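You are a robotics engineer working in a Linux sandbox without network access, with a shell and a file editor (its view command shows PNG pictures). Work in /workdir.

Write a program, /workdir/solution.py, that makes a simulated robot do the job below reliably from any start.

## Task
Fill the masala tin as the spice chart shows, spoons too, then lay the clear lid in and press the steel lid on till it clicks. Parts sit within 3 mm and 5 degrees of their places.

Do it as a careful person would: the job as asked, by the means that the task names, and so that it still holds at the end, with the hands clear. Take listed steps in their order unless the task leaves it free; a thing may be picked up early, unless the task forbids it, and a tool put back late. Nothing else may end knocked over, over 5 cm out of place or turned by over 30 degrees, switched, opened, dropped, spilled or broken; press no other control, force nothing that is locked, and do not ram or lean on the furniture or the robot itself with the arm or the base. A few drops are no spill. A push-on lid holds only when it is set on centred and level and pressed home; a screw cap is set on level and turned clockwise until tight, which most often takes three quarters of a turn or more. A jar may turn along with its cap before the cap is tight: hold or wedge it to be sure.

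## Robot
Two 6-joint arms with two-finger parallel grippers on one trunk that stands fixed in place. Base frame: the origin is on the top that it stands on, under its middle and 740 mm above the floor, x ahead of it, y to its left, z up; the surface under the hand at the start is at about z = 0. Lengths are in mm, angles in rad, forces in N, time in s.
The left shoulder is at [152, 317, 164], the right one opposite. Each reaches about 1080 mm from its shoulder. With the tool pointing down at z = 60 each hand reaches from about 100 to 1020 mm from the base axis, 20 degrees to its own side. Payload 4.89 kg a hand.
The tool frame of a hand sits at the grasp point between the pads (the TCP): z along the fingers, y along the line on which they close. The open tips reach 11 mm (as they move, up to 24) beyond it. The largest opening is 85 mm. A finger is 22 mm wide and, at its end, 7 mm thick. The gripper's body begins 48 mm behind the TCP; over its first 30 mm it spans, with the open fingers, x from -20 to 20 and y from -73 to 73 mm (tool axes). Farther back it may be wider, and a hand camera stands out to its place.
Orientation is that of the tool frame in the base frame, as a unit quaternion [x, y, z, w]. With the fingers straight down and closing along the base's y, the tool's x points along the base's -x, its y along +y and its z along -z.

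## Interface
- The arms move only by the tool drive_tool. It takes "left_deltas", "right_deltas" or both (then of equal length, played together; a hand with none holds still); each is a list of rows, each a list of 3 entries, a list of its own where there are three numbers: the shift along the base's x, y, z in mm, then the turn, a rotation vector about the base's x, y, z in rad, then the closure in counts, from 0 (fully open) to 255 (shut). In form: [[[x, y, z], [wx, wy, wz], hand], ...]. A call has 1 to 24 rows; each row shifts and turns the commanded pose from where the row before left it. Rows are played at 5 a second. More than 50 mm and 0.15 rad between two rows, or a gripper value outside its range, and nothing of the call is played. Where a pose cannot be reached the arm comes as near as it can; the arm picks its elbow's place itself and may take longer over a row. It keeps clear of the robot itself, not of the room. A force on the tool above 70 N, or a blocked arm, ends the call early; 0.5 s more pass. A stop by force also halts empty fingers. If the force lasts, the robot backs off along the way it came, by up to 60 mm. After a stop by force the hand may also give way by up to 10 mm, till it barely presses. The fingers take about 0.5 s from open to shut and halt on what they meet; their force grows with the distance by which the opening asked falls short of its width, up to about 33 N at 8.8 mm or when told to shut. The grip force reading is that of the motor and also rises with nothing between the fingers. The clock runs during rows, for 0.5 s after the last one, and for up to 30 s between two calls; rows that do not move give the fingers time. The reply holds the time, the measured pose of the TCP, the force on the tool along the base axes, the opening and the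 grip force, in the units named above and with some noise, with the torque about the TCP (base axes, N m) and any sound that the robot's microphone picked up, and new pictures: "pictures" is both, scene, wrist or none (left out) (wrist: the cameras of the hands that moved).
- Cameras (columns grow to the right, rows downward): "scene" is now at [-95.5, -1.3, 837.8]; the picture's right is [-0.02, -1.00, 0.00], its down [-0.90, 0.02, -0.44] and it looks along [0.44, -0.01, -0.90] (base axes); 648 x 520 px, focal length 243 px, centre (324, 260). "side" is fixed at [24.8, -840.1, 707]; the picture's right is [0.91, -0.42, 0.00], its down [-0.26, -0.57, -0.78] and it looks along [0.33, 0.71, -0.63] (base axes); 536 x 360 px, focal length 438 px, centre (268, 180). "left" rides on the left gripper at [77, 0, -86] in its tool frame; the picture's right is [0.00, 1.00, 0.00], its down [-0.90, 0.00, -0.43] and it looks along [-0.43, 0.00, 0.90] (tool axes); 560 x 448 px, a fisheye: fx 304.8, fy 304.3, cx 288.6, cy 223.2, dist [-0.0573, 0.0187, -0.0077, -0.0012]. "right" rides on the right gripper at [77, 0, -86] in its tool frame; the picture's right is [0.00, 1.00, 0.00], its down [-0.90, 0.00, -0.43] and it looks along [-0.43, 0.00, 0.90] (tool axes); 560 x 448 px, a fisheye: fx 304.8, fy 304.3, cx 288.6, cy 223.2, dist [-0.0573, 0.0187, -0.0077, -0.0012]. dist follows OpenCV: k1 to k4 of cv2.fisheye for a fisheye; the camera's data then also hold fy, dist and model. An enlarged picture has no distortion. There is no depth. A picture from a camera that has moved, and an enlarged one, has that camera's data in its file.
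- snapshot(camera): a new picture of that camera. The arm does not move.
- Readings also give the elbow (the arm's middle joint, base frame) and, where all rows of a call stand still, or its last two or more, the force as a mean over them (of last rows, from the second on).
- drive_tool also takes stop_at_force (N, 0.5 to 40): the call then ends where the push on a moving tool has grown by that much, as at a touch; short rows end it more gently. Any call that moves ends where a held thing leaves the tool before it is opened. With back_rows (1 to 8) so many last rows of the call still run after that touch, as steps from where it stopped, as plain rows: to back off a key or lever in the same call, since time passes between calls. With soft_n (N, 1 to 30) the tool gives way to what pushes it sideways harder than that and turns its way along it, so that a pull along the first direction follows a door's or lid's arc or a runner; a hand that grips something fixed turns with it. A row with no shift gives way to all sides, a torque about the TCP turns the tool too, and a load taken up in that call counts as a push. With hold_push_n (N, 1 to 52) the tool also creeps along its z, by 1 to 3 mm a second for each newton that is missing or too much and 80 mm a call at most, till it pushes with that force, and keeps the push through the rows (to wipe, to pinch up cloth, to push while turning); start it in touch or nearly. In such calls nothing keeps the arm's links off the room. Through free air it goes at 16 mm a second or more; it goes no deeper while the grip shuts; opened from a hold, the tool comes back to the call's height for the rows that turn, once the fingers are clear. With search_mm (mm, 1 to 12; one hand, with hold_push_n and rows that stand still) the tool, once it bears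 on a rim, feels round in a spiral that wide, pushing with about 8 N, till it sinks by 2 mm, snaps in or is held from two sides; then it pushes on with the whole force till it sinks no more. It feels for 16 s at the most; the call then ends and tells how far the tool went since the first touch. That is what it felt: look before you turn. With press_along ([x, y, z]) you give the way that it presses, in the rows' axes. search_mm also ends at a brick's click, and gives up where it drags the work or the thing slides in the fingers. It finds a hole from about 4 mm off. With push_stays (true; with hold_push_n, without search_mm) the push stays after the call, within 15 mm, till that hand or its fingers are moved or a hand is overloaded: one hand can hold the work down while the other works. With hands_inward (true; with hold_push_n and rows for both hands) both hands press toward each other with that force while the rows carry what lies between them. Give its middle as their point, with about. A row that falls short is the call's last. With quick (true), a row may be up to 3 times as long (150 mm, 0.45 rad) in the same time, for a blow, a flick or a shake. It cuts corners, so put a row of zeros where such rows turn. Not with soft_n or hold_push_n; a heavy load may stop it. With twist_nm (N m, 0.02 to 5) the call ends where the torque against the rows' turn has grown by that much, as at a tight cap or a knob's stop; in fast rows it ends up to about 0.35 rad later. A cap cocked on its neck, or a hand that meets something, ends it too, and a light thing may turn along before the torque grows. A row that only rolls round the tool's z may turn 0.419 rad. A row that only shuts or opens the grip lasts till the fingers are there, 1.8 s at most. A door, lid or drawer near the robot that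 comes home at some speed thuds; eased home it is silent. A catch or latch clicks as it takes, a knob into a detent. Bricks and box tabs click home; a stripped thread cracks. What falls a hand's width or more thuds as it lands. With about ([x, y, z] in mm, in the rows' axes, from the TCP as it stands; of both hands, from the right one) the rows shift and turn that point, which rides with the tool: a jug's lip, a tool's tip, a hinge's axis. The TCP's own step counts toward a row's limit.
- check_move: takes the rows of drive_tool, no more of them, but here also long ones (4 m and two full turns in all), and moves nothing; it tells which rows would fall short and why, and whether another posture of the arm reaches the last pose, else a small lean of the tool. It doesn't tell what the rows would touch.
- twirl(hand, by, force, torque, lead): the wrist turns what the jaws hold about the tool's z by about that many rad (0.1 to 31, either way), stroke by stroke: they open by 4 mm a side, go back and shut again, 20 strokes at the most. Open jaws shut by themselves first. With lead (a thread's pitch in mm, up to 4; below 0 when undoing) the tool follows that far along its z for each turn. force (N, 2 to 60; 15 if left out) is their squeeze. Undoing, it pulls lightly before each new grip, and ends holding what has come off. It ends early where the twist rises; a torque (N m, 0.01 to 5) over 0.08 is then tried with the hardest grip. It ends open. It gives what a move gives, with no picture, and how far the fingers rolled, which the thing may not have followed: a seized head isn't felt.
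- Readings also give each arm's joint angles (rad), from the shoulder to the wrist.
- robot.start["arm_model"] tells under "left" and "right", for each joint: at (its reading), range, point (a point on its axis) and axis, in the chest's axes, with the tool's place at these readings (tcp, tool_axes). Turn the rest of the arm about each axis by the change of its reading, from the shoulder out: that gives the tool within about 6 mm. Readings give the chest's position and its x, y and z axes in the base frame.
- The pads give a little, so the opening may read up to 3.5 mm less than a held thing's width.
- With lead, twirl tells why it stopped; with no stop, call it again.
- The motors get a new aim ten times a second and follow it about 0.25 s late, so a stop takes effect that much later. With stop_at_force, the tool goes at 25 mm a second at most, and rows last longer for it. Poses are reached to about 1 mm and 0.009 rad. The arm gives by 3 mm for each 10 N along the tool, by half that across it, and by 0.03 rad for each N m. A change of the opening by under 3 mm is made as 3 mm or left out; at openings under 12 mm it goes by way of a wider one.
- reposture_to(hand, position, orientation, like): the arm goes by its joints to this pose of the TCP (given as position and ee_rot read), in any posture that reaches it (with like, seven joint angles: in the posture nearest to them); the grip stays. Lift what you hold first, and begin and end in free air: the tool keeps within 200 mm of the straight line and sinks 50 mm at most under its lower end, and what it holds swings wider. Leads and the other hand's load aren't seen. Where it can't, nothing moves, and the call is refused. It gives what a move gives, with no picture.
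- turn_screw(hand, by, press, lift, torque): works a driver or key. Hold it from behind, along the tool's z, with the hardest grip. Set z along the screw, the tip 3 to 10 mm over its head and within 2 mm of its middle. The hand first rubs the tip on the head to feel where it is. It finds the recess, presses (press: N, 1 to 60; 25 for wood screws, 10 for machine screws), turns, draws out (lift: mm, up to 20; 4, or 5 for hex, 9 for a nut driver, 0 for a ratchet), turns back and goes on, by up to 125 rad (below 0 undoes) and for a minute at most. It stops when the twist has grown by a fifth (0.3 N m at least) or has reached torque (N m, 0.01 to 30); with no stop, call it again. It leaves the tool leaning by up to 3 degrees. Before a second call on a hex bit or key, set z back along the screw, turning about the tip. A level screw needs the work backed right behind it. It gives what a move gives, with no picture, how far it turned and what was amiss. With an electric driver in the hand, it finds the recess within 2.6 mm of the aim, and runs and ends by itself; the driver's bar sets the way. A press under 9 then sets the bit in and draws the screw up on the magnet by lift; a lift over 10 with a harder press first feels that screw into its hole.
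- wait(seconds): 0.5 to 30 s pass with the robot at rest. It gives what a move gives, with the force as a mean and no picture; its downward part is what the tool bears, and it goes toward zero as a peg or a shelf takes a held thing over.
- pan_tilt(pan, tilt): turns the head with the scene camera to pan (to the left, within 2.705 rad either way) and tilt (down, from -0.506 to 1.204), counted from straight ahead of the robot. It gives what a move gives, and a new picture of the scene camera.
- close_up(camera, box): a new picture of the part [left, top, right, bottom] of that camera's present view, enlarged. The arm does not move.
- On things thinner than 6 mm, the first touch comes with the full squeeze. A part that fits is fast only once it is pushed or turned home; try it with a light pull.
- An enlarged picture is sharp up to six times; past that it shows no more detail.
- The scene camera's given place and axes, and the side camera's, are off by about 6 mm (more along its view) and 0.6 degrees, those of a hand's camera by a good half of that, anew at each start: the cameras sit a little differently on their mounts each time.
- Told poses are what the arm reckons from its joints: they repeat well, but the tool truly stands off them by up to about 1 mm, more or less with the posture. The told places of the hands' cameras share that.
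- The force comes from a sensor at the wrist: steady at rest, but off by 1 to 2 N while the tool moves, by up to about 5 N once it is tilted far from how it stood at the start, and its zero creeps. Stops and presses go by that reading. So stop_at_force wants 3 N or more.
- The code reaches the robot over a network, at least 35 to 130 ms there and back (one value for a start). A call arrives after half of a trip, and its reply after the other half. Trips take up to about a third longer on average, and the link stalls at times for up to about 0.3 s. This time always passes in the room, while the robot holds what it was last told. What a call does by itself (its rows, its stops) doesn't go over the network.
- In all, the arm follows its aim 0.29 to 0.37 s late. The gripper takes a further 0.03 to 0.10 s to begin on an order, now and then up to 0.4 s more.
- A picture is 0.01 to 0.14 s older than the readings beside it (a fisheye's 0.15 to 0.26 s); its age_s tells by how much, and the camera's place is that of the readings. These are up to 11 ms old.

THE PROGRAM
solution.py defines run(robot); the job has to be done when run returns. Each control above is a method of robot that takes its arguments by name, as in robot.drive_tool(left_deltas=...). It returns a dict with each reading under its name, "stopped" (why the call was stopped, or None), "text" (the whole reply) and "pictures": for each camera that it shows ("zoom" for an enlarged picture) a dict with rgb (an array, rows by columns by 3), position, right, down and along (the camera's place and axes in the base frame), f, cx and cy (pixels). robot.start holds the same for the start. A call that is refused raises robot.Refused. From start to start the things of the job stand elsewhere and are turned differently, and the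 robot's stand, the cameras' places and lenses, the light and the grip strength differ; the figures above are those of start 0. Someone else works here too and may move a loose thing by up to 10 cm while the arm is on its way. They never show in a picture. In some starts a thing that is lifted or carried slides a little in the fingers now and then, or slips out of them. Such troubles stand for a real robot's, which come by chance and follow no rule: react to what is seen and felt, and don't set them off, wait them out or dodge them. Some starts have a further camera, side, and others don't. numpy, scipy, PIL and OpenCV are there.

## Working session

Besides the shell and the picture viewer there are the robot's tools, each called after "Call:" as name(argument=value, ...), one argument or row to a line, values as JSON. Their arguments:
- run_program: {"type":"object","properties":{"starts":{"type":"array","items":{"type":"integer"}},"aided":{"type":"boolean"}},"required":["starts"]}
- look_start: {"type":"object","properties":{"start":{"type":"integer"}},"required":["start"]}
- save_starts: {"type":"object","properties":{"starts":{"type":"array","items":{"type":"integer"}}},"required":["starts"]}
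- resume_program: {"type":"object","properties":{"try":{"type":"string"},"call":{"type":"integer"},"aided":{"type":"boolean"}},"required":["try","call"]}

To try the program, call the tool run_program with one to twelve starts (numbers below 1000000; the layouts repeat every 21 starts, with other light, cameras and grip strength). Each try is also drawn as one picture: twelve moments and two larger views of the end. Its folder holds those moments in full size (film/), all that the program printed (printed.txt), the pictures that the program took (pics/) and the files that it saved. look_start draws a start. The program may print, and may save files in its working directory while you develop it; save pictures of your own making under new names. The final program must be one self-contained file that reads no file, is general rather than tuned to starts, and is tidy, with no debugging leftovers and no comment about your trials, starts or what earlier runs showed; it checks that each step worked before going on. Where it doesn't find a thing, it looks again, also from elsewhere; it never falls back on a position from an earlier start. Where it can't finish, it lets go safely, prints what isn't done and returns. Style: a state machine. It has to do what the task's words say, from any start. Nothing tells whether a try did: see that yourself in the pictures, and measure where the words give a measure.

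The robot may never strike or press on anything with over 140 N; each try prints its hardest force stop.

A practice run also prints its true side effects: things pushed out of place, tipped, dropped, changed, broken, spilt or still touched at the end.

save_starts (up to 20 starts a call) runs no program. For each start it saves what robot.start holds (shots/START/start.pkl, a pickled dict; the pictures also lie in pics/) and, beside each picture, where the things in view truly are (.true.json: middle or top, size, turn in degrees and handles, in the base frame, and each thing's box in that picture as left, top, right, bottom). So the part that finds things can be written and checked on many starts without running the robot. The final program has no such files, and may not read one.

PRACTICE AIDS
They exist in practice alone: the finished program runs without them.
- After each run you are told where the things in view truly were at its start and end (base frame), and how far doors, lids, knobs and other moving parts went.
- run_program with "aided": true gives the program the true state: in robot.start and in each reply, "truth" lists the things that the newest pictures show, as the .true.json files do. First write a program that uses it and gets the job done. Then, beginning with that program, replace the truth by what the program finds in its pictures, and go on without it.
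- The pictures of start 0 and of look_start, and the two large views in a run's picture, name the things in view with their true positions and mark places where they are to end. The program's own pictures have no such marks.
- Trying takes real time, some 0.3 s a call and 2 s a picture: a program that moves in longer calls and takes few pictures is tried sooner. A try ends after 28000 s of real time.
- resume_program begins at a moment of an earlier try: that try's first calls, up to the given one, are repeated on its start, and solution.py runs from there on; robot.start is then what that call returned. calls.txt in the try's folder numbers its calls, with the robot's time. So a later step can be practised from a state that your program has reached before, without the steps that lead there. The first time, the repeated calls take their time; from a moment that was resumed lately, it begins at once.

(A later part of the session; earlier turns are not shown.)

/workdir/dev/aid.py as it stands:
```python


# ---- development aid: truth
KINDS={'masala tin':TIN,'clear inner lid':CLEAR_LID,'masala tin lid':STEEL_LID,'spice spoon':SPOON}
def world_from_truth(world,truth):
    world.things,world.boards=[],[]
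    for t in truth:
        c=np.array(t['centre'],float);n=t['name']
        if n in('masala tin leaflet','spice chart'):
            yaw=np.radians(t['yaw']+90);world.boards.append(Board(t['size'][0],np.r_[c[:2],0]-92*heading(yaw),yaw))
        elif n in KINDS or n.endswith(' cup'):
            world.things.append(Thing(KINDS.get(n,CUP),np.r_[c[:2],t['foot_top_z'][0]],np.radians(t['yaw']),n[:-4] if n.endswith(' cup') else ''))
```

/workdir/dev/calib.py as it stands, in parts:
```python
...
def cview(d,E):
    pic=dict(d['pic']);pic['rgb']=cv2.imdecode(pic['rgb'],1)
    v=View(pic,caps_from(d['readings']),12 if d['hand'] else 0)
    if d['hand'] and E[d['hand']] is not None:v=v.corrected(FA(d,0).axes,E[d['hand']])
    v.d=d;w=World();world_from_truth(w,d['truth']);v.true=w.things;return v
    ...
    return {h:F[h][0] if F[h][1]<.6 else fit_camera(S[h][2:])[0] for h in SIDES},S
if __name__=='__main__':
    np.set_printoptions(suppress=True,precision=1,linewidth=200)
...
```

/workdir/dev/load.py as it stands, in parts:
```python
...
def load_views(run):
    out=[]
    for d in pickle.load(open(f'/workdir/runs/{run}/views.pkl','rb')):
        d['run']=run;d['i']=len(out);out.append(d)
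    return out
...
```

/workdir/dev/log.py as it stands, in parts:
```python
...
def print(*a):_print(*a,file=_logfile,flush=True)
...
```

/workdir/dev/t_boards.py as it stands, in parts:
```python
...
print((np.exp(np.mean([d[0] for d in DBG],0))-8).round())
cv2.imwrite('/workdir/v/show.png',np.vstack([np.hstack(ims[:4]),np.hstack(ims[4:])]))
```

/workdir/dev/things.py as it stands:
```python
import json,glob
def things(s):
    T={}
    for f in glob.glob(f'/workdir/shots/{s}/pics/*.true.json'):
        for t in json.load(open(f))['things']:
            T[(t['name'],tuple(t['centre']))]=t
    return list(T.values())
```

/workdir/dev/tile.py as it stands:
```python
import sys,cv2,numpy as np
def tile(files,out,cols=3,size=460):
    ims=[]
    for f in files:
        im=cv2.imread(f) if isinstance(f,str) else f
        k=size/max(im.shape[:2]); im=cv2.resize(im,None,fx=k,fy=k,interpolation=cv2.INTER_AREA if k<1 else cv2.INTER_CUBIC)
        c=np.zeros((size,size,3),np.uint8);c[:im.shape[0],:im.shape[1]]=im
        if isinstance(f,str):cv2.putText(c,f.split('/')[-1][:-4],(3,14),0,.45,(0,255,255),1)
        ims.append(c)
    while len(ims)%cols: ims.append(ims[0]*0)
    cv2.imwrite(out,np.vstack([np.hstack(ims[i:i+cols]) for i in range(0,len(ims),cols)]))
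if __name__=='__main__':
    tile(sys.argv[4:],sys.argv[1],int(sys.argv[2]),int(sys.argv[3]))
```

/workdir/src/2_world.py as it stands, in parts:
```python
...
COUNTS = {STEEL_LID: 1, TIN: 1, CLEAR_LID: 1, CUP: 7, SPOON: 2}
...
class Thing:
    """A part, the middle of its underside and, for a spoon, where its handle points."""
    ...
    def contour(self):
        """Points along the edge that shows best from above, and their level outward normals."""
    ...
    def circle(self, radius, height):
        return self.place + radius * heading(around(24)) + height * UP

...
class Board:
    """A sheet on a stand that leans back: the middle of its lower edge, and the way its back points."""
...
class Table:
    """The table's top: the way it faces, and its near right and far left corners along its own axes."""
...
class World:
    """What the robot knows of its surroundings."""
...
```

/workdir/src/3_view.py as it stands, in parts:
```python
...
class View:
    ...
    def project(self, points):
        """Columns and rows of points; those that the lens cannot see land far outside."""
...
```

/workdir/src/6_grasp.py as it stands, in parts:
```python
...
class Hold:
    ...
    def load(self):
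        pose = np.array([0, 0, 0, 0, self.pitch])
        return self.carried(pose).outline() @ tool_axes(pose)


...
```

```bash
cd /workdir && cut -c1-260 runs/029_start9/log.txt | head -60
```

```text
[0] t14 cpu0.4 survey None 
[11] t15 cpu1.0 read_chart None 
[13] t18 cpu0.1 search None tin[277. 120.]
   camera 5 [ 3.2 -1.3 -3.7 -5.5  2.6 -0.5] spread 0.27
   locate tin [275.6 111.7  -0. ] -> [275.6 107.9   0. ] view None
[14] t37 cpu5.2 calibrate None tin[276. 108.] cup[149. 271.] cup[347. 256.] cup[431.  87.] cup[420.  -8.] cup[255. -60.] spo[427. 211.] cup[102.   7.]
   camera 5 [3.3 1.1 1.  2.8 1.2 0.9] spread 0.21
   locate tin [271.7 108.    0. ] -> [275.3 107.6   0. ] view None
[30] t62 cpu5.1 calibrate None tin[275. 108.] cup[149. 271.] cup[346. 259.] cup[432.  86.] cup[421. -10.] cup[255. -62.] spo[426. 210.] cup[102.   6.]
[47] t99 cpu5.1 search None tin[275. 108.] cup[151. 269.] cup[346. 259.] cup[432.  88.] cup[421. -10.] cup[255. -62.] spo[426. 210.] cup[99.  6.] cup[ 431. -108.] ste[ 154. -240.] cle[253. 419.] spo[433. 426.]
[75] t103 cpu0.2 approach salt cup right [ 431.4 -107.8   44.4   33.     0. ] w58 a0.0 o85.0 direct True s45
[78] t107 cpu0.1 inspect salt cup 
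[81] t111 cpu0.2 approach salt cup right [ 431.7 -108.1   44.4   33.     0. ] w58 a0.0 o85.0 direct True s45
[85] t117 cpu0.1 grasp salt cup w 57.6
   lower short -0.1 above [-0.3  0.1] xy err [0.2 0.4] F [-0.6  0.4  0.9]
[89] t130 cpu0.3 put salt cup 
[97] t134 cpu0.1 inspect salt cup saltcu:0.3
[102] t142 cpu0.3 approach mustard cup left [345.4 258.5  44.4  18.    0. ] w58 a0.0 o85.0 direct True s47
[108] t148 cpu0.1 grasp mustard cup w 57.6
   lower short 0.2 above [0.8 0.4] xy err [ 0.8 -0. ] F [-0.3 -0.2  0.9]
   trim [ 0.8 -0. ] -> [-0.3 -0.1]
[112] t162 cpu0.3 put mustard cup 
[121] t166 cpu0.1 inspect mustard cup saltcu:0.3 mustcu:0.6
   locate turmeric cup [98.7  6.   0. ] -> None view 34
   forget turmeric cup [98.7  6.   0. ]
[126] t180 cpu1.8 approach turmeric cup right [102.5   5.4  40.9 171.  -27. ] w58 a0.0 o85.0 direct False s20
[139] t182 cpu0.2 search turmeric cup tin[275. 108.] cup[151. 269.] cup[243.  56.] cup[432.  88.] cup[421. -10.] cup[255. -62.] spo[426. 210.] cup[275. 108.] ste[ 154. -240.] cle[253. 419.] spo[433. 426.] cup[101.   5.]
   locate turmeric cup [101.    5.1   0. ] -> None view 36
   forget turmeric cup [101.    5.1   0. ]
[142] t190 cpu1.7 approach turmeric cup right [98.2 32.  51.   6.   0. ] w5.5 a0.0 o26 direct False s21
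[146] t194 cpu0.2 search turmeric cup tin[275. 108.] cup[151. 269.] cup[243.  56.] cup[432.  88.] cup[421. -10.] cup[255. -63.] spo[426. 210.] cup[275. 108.] ste[ 153. -239.] cle[253. 419.] spo[433. 426.] cup[101.   5.]
   locate turmeric cup [100.6   5.4   0. ] -> None view 38
   forget turmeric cup [100.6   5.4   0. ]
[150] t208 cpu1.9 approach turmeric cup right [104.4   4.8  40.9 171.  -27. ] w58 a0.0 o85.0 direct False s21
[163] t210 cpu0.2 search turmeric cup tin[275. 108.] cup[151. 269.] cup[243.  56.] cup[432.  88.] cup[421. -10.] cup[255. -61.] spo[426. 210.] cup[275. 108.] ste[ 155. -240.] cle[253. 419.] spo[433. 426.] cup[101.   5.]
   locate turmeric cup [101.    5.1   0. ] -> None view 40
   forget turmeric cup [101.    5.1   0. ]
[166] t219 cpu1.6 approach turmeric cup right [98.2 32.  51.   6.   0. ] w5.5 a0.0 o26 direct False s21
[173] t223 cpu0.2 search turmeric cup tin[275. 108.] cup[151. 269.] cup[243.  56.] cup[432.  88.] cup[421. -10.] cup[255. -63.] spo[426. 210.] cup[275. 108.] ste[ 153. -239.] cle[253. 419.] spo[433. 426.] cup[101.   5.]
   locate turmeric cup [100.6   5.3   0. ] -> None view 42
   forget turmeric cup [100.6   5.3   0. ]
[177] t228 cpu1.6 approach turmeric cup right [97.8 32.2 51.   6.   0. ] w5.5 a0.0 o26 direct False s21
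[181] t231 cpu0.2 search turmeric cup tin[275. 108.] cup[151. 269.] cup[243.  56.] cup[432.  88.] cup[421. -10.] cup[255. -62.] spo[426. 210.] cup[275. 108.] ste[ 153. -239.] cle[253. 419.] spo[433. 426.] cup[101.   6.]
   locate turmeric cup [100.5   5.6   0. ] -> None view 44
   forget turmeric cup [100.5   5.6   0. ]
[185] t245 cpu1.6 approach turmeric cup right [104.3   5.   40.9 171.  -27. ] w58 a0.0 o85.0 direct False s21
[198] t247 cpu0.2 search turmeric cup tin[275. 108.] cup[151. 269.] cup[243.  56.] cup[432.  88.] cup[421. -10.] cup[255. -62.] spo[426. 210.] cup[275. 108.] ste[ 154. -240.] cle[253. 419.] spo[433. 426.] cup[101.   5.]
   locate turmeric cup [100.6   5.    0. ] -> None view 46
   forget turmeric cup [100.6   5.    0. ]
[201] t255 cpu1.6 approach turmeric cup right [97.8 31.8 51.   6.   0. ] w5.5 a0.0 o26 direct False s21
[205] t259 cpu0.2 search turmeric cup tin[275. 108.] cup[151. 269.] cup[243.  56.] cup[432.  88.] cup[421. -10.] cup[255. -63.] spo[426. 210.] cup[275. 108.] ste[ 153. -239.] cle[253. 419.] spo[433. 426.] cup[101.   5.]
   locate turmeric cup [100.6   5.2   0. ] -> None view 48
   forget turmeric cup [100.6   5.2   0. ]
[209] t273 cpu1.6 approach turmeric cup right [104.3   4.6  40.9 171.  -27. ] w58 a0.0 o85.0 direct False s21
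[222] t275 cpu0.2 search turmeric cup tin[275. 108.] cup[151. 269.] cup[243.  56.] cup[432.  88.] cup[421. -10.] cup[255. -62.] spo[426. 210.] cup[275. 108.] ste[ 154. -240.] cle[253. 419.] spo[433. 426.] cup[101.   5.]
   locate turmeric cup [101.2   5.    0. ] -> None view 50
   forget turmeric cup [101.2   5.    0. ]
[225] t283 cpu1.5 approach turmeric cup right [98.4 31.9 51.   6.   0. ] w5.5 a0.0 o26 direct False s21
[229] t286 cpu0.2 search turmeric cup tin[275. 108.] cup[151. 269.] cup[243.  56.] cup[432.  88.] cup[421. -10.] cup[255. -62.] spo[426. 210.] cup[275. 108.] ste[ 153. -239.] cle[253. 419.] spo[433. 426.] cup[101.   5.]
   locate turmeric cup [100.7   5.4   0. ] -> None view 52
```

```bash
cd /workdir && cut -c1-200 runs/029_start16/log.txt | sed -n '8,150p'
```

```text
[30] t68 cpu2.8 calibrate None tin[ 191. -106.] cup[355. -34.] spo[318.  49.] cup[99. 33.] cup[ 418. -148.] spo[340. 122.]
[47] t108 cpu2.7 search None tin[ 191. -106.] cup[355. -35.] spo[319.  49.] cup[101.  35.] cup[ 418. -149.] spo[341. 122.] cle[111. 217.] cup[372. 200.] cup[457.  14.] cup[ 456. -287.] ste[ 303. -522.
[79] t108 cpu0.3 approach salt cup right [ 524.8 -420.7   44.4  -18.     0. ] w58 a0.0 o85.0 direct True s46
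[80] t112 cpu0.1 inspect salt cup 
[83] t120 cpu0.4 approach salt cup right [ 526.2 -419.9   44.4  -18.     0. ] w58 a0.0 o85.0 direct True s46
[87] t126 cpu0.1 grasp salt cup w 56.4
   lower short -0.4 above [-0.2  0.3] xy err [-0.4 -0. ] F [0.2 0.2 1.4]
[91] t144 cpu0.4 put salt cup 
[100] t148 cpu0.1 inspect salt cup saltcu:1.2
[105] t152 cpu0.2 approach mustard cup right [372.  201.2  44.4  51.    0. ] w58 a0.0 o85.0 direct True s41
[109] t158 cpu0.1 grasp mustard cup w 56.8
   lower short -0.3 above [0.4 0.1] xy err [ 0.5 -0.4] F [0.4 0.5 0.7]
[113] t175 cpu0.7 put mustard cup 
[122] t179 cpu0.1 inspect mustard cup saltcu:1.2 mustcu:0.3
[127] t183 cpu0.3 approach turmeric cup right [356.2 -34.3  44.4  36.    0. ] w58 a0.0 o85.0 direct True s37
[131] t189 cpu0.1 grasp turmeric cup w 56.4
   lower short -0.3 above [0.2 0.1] xy err [-0.1  0. ] F [0.3 0.3 0.4]
[135] t202 cpu0.3 put turmeric cup 
[143] t207 cpu0.1 inspect turmeric cup saltcu:1.2 mustcu:0.4 turmcu:0.9
[148] t211 cpu0.2 approach coriander cup right [456.7  13.6  44.4  33.    0. ] w58 a0.0 o85.0 direct True s35
   trim [-0.7  0.4] -> [0.4 0.4]
[152] t218 cpu0.1 grasp coriander cup w 57.2
   lower short -0.4 above [0.1 0.3] xy err [0.4 0.3] F [0.4 0.2 0.4]
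[157] t231 cpu0.3 put coriander cup 
[165] t236 cpu0.1 inspect coriander cup saltcu:2.1 mustcu:0.3 turmcu:0.6 coricu:1.2
[170] t248 cpu0.0 nudge salt cup 
[177] t253 cpu0.1 inspect salt cup saltcu:0.8 mustcu:0.3 turmcu:0.7 coricu:1.1
[182] t263 cpu0.4 approach chilli cup left [  99.8   32.8   44.4 -102.     0. ] w58 a0.0 o85.0 direct True s32
[188] t270 cpu0.1 grasp chilli cup w 56.8
   lower short -3.8 above [ 0.5 -0.6] xy err [-0.2 -0.3] F [ 0.7 -0.1  0.5]
[192] t282 cpu0.3 put chilli cup 
[200] t287 cpu0.1 inspect chilli cup saltcu:0.9 mustcu:0.5 turmcu:0.4 coricu:1.5 chilcu:0.7
[205] t298 cpu0.4 approach cumin cup right [ 456.4 -287.9   44.4    0.     0. ] w58 a0.0 o85.0 direct True s38
[212] t304 cpu0.1 grasp cumin cup w 56.8
   lower short -0.2 above [0.7 0.1] xy err [1.  0.9] F [0.  0.6 0.5]
   trim [1.  0.9] -> [ 0.1 -0.2]
[216] t320 cpu0.3 put cumin cup 
[225] t324 cpu0.1 inspect cumin cup saltcu:0.6 mustcu:0.5 turmcu:0.5 coricu:1.2 chilcu:0.3 cumicu:1.0
[230] t330 cpu0.3 approach cardamom cup right [ 407.3 -123.6   51.    24.     0. ] w5.5 a0.0 o26 direct True s36
[234] t336 cpu0.1 grasp cardamom cup w 5.2
   lower short 0.9 above [0.4 0.1] xy err [0.7 0.4] F [ 0.4  0.5 -0.3]
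   trim [0.7 0.4] -> [-0.3 -0.3]
[238] t350 cpu0.3 put cardamom cup 
[247] t354 cpu0.1 inspect cardamom cup saltcu:0.4 mustcu:1.1 turmcu:0.4 coricu:1.1 chilcu:0.3 cumicu:0.8 cardcu:1.2
[252] t363 cpu0.1 approach chilli spoon left [314.   57.7  28.5 -60.2   0. ] w8 a0.0 o30 direct True s26
[258] t368 cpu0.1 grasp chilli spoon w 8.0
   lower short -0.4 above [ 0.2 -0.3] xy err [ 0.3 -0.5] F [1.  0.1 0.6]
[262] t382 cpu0.2 put chilli spoon 
[270] t386 cpu0.2 inspect chilli spoon saltcu:0.8 mustcu:0.9 turmcu:0.4 coricu:0.8 chilcu:0.9 cumicu:0.9 cardcu:1.3 chilsp:1.2/-1.0deg
[275] t398 cpu0.2 approach turmeric spoon right [332.2 121.2  28.5  19.2   0. ] w8 a0.0 o30 direct True s24
[281] t402 cpu0.1 grasp turmeric spoon w 29.6
[284] t404 cpu0.1 approach turmeric spoon right [332.  120.8  28.5  18.8   0. ] w8 a0.0 o30 direct True s24
[288] t407 cpu0.1 grasp turmeric spoon w 29.6
[291] t410 cpu0.1 approach turmeric spoon right [331.8 120.9  28.5  18.2   0. ] w8 a0.0 o30 direct True s24
[295] t413 cpu0.1 grasp turmeric spoon w 29.6
[298] t415 cpu0.1 approach turmeric spoon right [332.2 121.3  28.5  17.9   0. ] w8 a0.0 o30 direct True s24
[302] t419 cpu0.1 grasp turmeric spoon w 29.6
[305] t421 cpu0.1 approach turmeric spoon right [332.1 120.8  28.5  18.2   0. ] w8 a0.0 o30 direct True s24
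[309] t425 cpu0.1 grasp turmeric spoon w 29.6
[312] t427 cpu0.1 approach turmeric spoon right [332.1 120.9  28.5  18.2   0. ] w8 a0.0 o30 direct True s24
[316] t431 cpu0.1 grasp turmeric spoon w 29.6
[319] t433 cpu0.1 approach turmeric spoon right [332.5 121.1  28.5  18.5   0. ] w8 a0.0 o30 direct True s24
[323] t436 cpu0.1 grasp turmeric spoon w 29.6
[326] t439 cpu0.1 approach turmeric spoon right [332.1 121.1  28.5  18.7   0. ] w8 a0.0 o30 direct True s24
[330] t442 cpu0.1 grasp turmeric spoon w 29.6
[333] t444 cpu0.1 approach turmeric spoon right [332.3 121.   28.5  18.7   0. ] w8 a0.0 o30 direct True s24
[337] t448 cpu0.1 grasp turmeric spoon w 29.6
[340] t450 cpu0.1 approach turmeric spoon right [331.8 120.6  28.5  18.4   0. ] w8 a0.0 o30 direct True s24
[344] t454 cpu0.1 grasp turmeric spoon w 29.6
[347] t456 cpu0.1 approach turmeric spoon right [332.2 121.   28.5  18.4   0. ] w8 a0.0 o30 direct True s24
[351] t460 cpu0.1 grasp turmeric spoon w 29.6
[354] t462 cpu0.1 approach turmeric spoon right [332.  121.2  28.5  17.9   0. ] w8 a0.0 o30 direct True s24
[358] t467 cpu0.1 grasp turmeric spoon w 8.0
   hold True [1.8 0.  0. ] w 8.0
   hold True [-1.8 -0.   0. ] w 8.0
   lower short 0.9 above [0.1 0.2] xy err [0.2 0.3] F [-0.2  0.5  0. ]
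[362] t480 cpu0.2 put turmeric spoon 
[370] t484 cpu0.2 inspect turmeric spoon saltcu:1.4 mustcu:1.1 turmcu:1.0 coricu:1.0 chilcu:1.1 cumicu:0.5 cardcu:0.9 chilsp:1.6/-0.7deg turmsp:2.6/0.1deg
   locate spoon [ 122.  -121.5   28. ] -> [ 123.5 -118.7   28. ] view 93
[375] t494 cpu3.1 approach turmeric spoon right [ 122.6 -110.    54.    12.     0. ] w20 a0.0 o24.0 direct False s-19
[381] t496 cpu0.0 grasp turmeric spoon w 23.6
grasp: the fingers met something on the way to the spoon
[383] t498 cpu0.0 recover turmeric spoon 
[384] t502 cpu0.2 inspect turmeric spoon saltcu:0.5 mustcu:0.5 turmcu:1.1 coricu:1.1 chilcu:0.4 cumicu:0.4 cardcu:1.1 chilsp:1.7/-0.9deg turmsp:2.7/-0.8deg
[389] t514 cpu3.0 approach turmeric spoon right [ 128.1 -106.6   54.   189.     0. ] w20 a0.0 o24.0 direct False s-19
[394] t517 cpu0.0 grasp turmeric spoon w 24.0
grasp: the fingers met something on the way to the spoon
[396] t518 cpu0.0 recover turmeric spoon 
[397] t522 cpu0.2 inspect turmeric spoon saltcu:1.2 mustcu:0.2 turmcu:0.8 coricu:3.2 chilcu:0.3 cumicu:1.0 cardcu:0.3 chilsp:1.4/-0.6deg turmsp:2.1/-1.4deg
[402] t538 cpu0.0 nudge coriander cup 
[410] t543 cpu0.2 inspect coriander cup saltcu:0.5 mustcu:0.4 turmcu:1.1 coricu:0.5 chilcu:0.9 cumicu:0.5 cardcu:1.1 chilsp:1.5/-1.0deg turmsp:2.5/-1.0deg
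[415] t551 cpu3.3 approach turmeric spoon right [ 129.4 -121.1   56.4   99.5   27. ] w8 a0.0 o12.0 direct False s-7
[419] t566 cpu0.0 nudge salt cup 
[427] t571 cpu0.2 inspect salt cup saltcu:1.3 mustcu:0.2 turmcu:1.0 coricu:0.4 chilcu:0.8 cumicu:0.8 cardcu:3.1 chilsp:1.1/-0.6deg turmsp:2.3/-0.6deg
[432] t583 cpu0.0 nudge cardamom cup 
[439] t587 cpu0.2 inspect cardamom cup saltcu:1.1 mustcu:1.0 turmcu:0.5 coricu:0.4 chilcu:1.2 cumicu:0.9 cardcu:0.9 chilsp:1.2/-1.2deg turmsp:2.4/-0.6deg
[444] t599 cpu2.9 approach clear lid left [115.  213.2  31.4 -42.   27. ] w19 a0.0 o54 direct False s22
   trim [0.9 0.3] -> [-0.1  0.4]
[450] t606 cpu0.1 grasp clear lid w 18.8
   lower short -0.2 above [-0.3 -0.2] xy err [-0.7  0.5] F [ 1.4 -1.1  0. ]
[455] t612 cpu0.1 set_aside clear lid 
[460] t612 cpu0.2 approach clear lid left [179.3 150.6  30.  -39.    0. ] w19 a0.0 o54 direct True s49
[461] t618 cpu0.2 inspect clear lid saltcu:1.4 mustcu:0.3 turmcu:0.9 coricu:0.7 chilcu:0.8 cumicu:0.5 cardcu:0.6 chilsp:1.4/-0.8deg turmsp:2.8/-0.9deg
[466] t635 cpu3.7 approach turmeric spoon right [ 130.1 -106.8   56.     3.    15. ] w20 a0.0 o26 direct False s-22
[476] t638 cpu0.0 grasp turmeric spoon w 26.4
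grasp: the fingers met something on the way to the spoon
[478] t640 cpu0.0 recover turmeric spoon 
[479] t644 cpu0.2 inspect turmeric spoon saltcu:1.2 mustcu:0.8 turmcu:1.0 coricu:0.5 chilcu:0.9 cumicu:1.1 cardcu:0.8 chilsp:2.3/-0.8deg turmsp:2.3/-1.1deg
[484] t648 cpu0.3 approach clear lid left [179.3 150.6  30.  -39.    0. ] w19 a0.0 o54 direct True s49
[487] t655 cpu0.3 inspect clear lid saltcu:1.9 mustcu:0.5 turmcu:1.2 coricu:0.9 chilcu:1.0 cumicu:0.3 cardcu:0.4 chilsp:1.4/-1.2deg turmsp:2.9/-1.1deg
   locate spoon [ 134.2 -124.4   28. ] -> [ 137.4 -123.7   28. ] view 110
[491] t670 cpu3.5 approach turmeric spoon right [ 128.3 -120.7   56.4   99.4   27. ] w8 a0.0 o12.0 direct False s-7
[497] t685 cpu0.1 nudge mustard cup 
[505] t690 cpu0.2 inspect mustard cup saltcu:0.7 mustcu:1.0 turmcu:1.1 coricu:0.7 chilcu:0.9 cumicu:1.0 cardcu:1.0 chilsp:1.0/-0.7deg turmsp:1.5/-4.9deg
   locate tin [ 191.1 -106.1    0. ] -> [ 187.9 -106.2    0. ] view 112
[510] t702 cpu3.6 approach turmeric spoon right [ 130.5 -126.6   56.5   95.6    0. ] w8 a0.0 o12.0 direct True s0
[515] t717 cpu0.1 nudge mustard cup 
   locate tin [ 187.9 -106.2    0. ] -> [ 191.3 -106.1    0. ] view 113
[523] t721 cpu0.2 inspect mustard cup saltcu:1.0 mustcu:3.0 turmcu:1.0 coricu:0.4 chilcu:0.9 cumicu:0.6 cardcu:1.1 chilsp:1.2/-0.5deg turmsp:2.1/-2.7deg
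[528] t736 cpu0.0 nudge mustard cup 
[536] t741 cpu0.2 inspect mustard cup saltcu:1.1 mustcu:0.9 turmcu:1.3 coricu:0.2 chilcu:0.8 cumicu:0.8 cardcu:0.6 chilsp:1.3/-0.4deg turmsp:2.5/-0.4deg
   locate spoon [ 126.3 -118.5   28. ] -> [ 132.  -115.9   28. ] view 115
[541] t756 cpu3.5 approach turmeric spoon left [ 125.7 -107.1   54.     9.     0. ] w20 a0.0 o24.0 direct False s-24
[549] t760 cpu0.0 grasp turmeric spoon w 24.4
grasp: the fingers met something on the way to the spoon
[551] t761 cpu0.0 recover turmeric spoon 
[552] t765 cpu0.2 inspect turmeric spoon saltcu:1.1 mustcu:0.7 turmcu:0.5 coricu:0.4 chilcu:1.1 cumicu:0.6 cardcu:0.9 chilsp:1.1/-1.3deg turmsp:2.6/-1.3deg
   locate tin [ 189.6 -105.7    0. ] -> [ 192.9 -105.5    0. ] view 118
[557] t783 cpu3.4 approach turmeric spoon right [ 131.4 -106.1   56.   183.   -15. ] w20 a0.0 o26 direct False s-23
[564] t786 cpu0.0 grasp turmeric spoon w 26.4
grasp: the fingers met something on the way to the spoon
[566] t788 cpu0.0 recover turmeric spoon 
[567] t792 cpu0.2 inspect turmeric spoon saltcu:0.7 mustcu:0.8 turmcu:1.0 coricu:0.4 chilcu:1.2 cumicu:1.2 cardcu:0.5 chilsp:1.8/-0.4deg turmsp:2.4/0.5deg
[572] t800 cpu3.7 approach turmeric spoon right [ 129.  -121.    56.4  101.    27. ] w8 a0.0 o12.0 direct False s-7
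[576] t816 cpu0.1 nudge chilli cup 
[584] t824 cpu0.4 inspect chilli cup saltcu:1.7 mustcu:0.8 turmcu:1.2 coricu:0.5 chilcu:0.5 cumicu:0.7 cardcu:0.5 chilsp:1.3/-0.1deg turmsp:2.6/-1.1deg
[592] t834 cpu3.4 approach turmeric spoon right [ 129.5 -121.    56.4   99.4   27. ] w8 a0.0 o12.0 direct False s-7
[596] t841 cpu3.1 approach turmeric spoon right [ 127.4 -115.7   56.5   89.4    0. ] w8 a0.0 o12.0 direct False s0
[600] t856 cpu0.1 nudge salt cup 
   locate tin [ 187.9 -105.8    0. ] -> [ 191.2 -106.3    0. ] view 125
[608] t861 cpu0.2 inspect salt cup saltcu:3.0 mustcu:0.5 turmcu:1.1 coricu:0.4 chilcu:1.6 cumicu:1.2 cardcu:3.2 chilsp:1.1/0.3deg turmsp:2.2/-0.6deg
[613] t876 cpu0.0 nudge salt cup 
[621] t881 cpu0.2 inspect salt cup saltcu:0.7 mustcu:2.0 turmcu:0.9 coricu:0.3 chilcu:0.6 cumicu:0.7 cardcu:0.6 chilsp:1.3/-0.6deg turmsp:2.4/-0.6deg
```

```bash
cd /workdir && cat > dev/sv.py <<'E'
"""sv.py RUN:idx ... : shows views with the robot mask dimmed and the known things' contours"""
from calib import *
K={k.name:k for k in COUNTS}
def rview(d):
    v=cview(d,{d['hand']:d['err']});v.known=[Thing(K[t[0]],t[2],t[3],t[1]) for t in d['things']];return v
def rworld(d,run):
    w=World();w.table=Table(*d['table']);w.things=[Thing(K[t[0]],t[2].copy(),t[3],t[1]) for t in d['things']]
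    w.boards=[Board(*b) for b in pickle.loads(pickle.load(open(f'/workdir/runs/{run}/dumps.pkl','rb'))[0])['boards']];return w
if __name__=='__main__':
    ims=[];C={}
    for a in sys.argv[1:]:
        if ':' in a:r,a=a.split(':')
        if r not in C:C[r]=load_views(r)
        d=C[r][int(a)];v=rview(d);im=v.picture['rgb'][...,::-1].copy();im[v.free==0]=im[v.free==0]*.6+(40,0,0)
        for t in v.known:
            for p in v.project(t.contour()[0][::3]):
                if np.abs(p).max()<2000:cv2.circle(im,tuple(np.round(p).astype(int)),0,(255,0,255))
        im=cv2.resize(im,(560,448));cv2.putText(im,f"{r[4:]} {a} {d['state']}",(5,18),0,0.6,(0,0,255),2);ims.append(im)
    while len(ims)%3 and len(ims)>3:ims.append(ims[0]*0)
    cv2.imwrite('/workdir/v/show.png',np.vstack([np.hstack(ims[k:k+3]) for k in range(0,len(ims),3)]))
E
cd dev && python3 - <<'E'
from load import *
V=load_views('029_start4');print([(d['i'],d['state'],np.round(d['readings'][d['hand']+'_position']).tolist()) for d in V[30:45]])
E
python3 sv.py 029_start9:34 36 35 029_start4:37 38 74
```

```text
[(30, 'put', [525.0, 183.0, 59.0]), (31, 'put', [267.0, -150.0, 123.0]), (32, 'inspect', [302.0, -101.0, 140.0]), (33, 'approach', [77.0, -133.0, 72.0]), (34, 'grasp', [76.0, -130.0, 44.0]), (35, 'put', [76.0, -130.0, 59.0]), (36, 'put', [244.0, -93.0, 123.0]), (37, 'inspect', [303.0, -100.0, 141.0]), (38, 'approach', [281.0, 106.0, 71.0]), (39, 'grasp', [280.0, 106.0, 44.0]), (40, 'put', [279.0, 106.0, 58.0]), (41, 'search', [360.0, 40.0, 200.0]), (42, 'search', [400.0, -220.0, 199.0]), (43, 'search', [140.0, -119.0, 200.0]), (44, 'search', [480.0, 20.0, 200.0])]
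```

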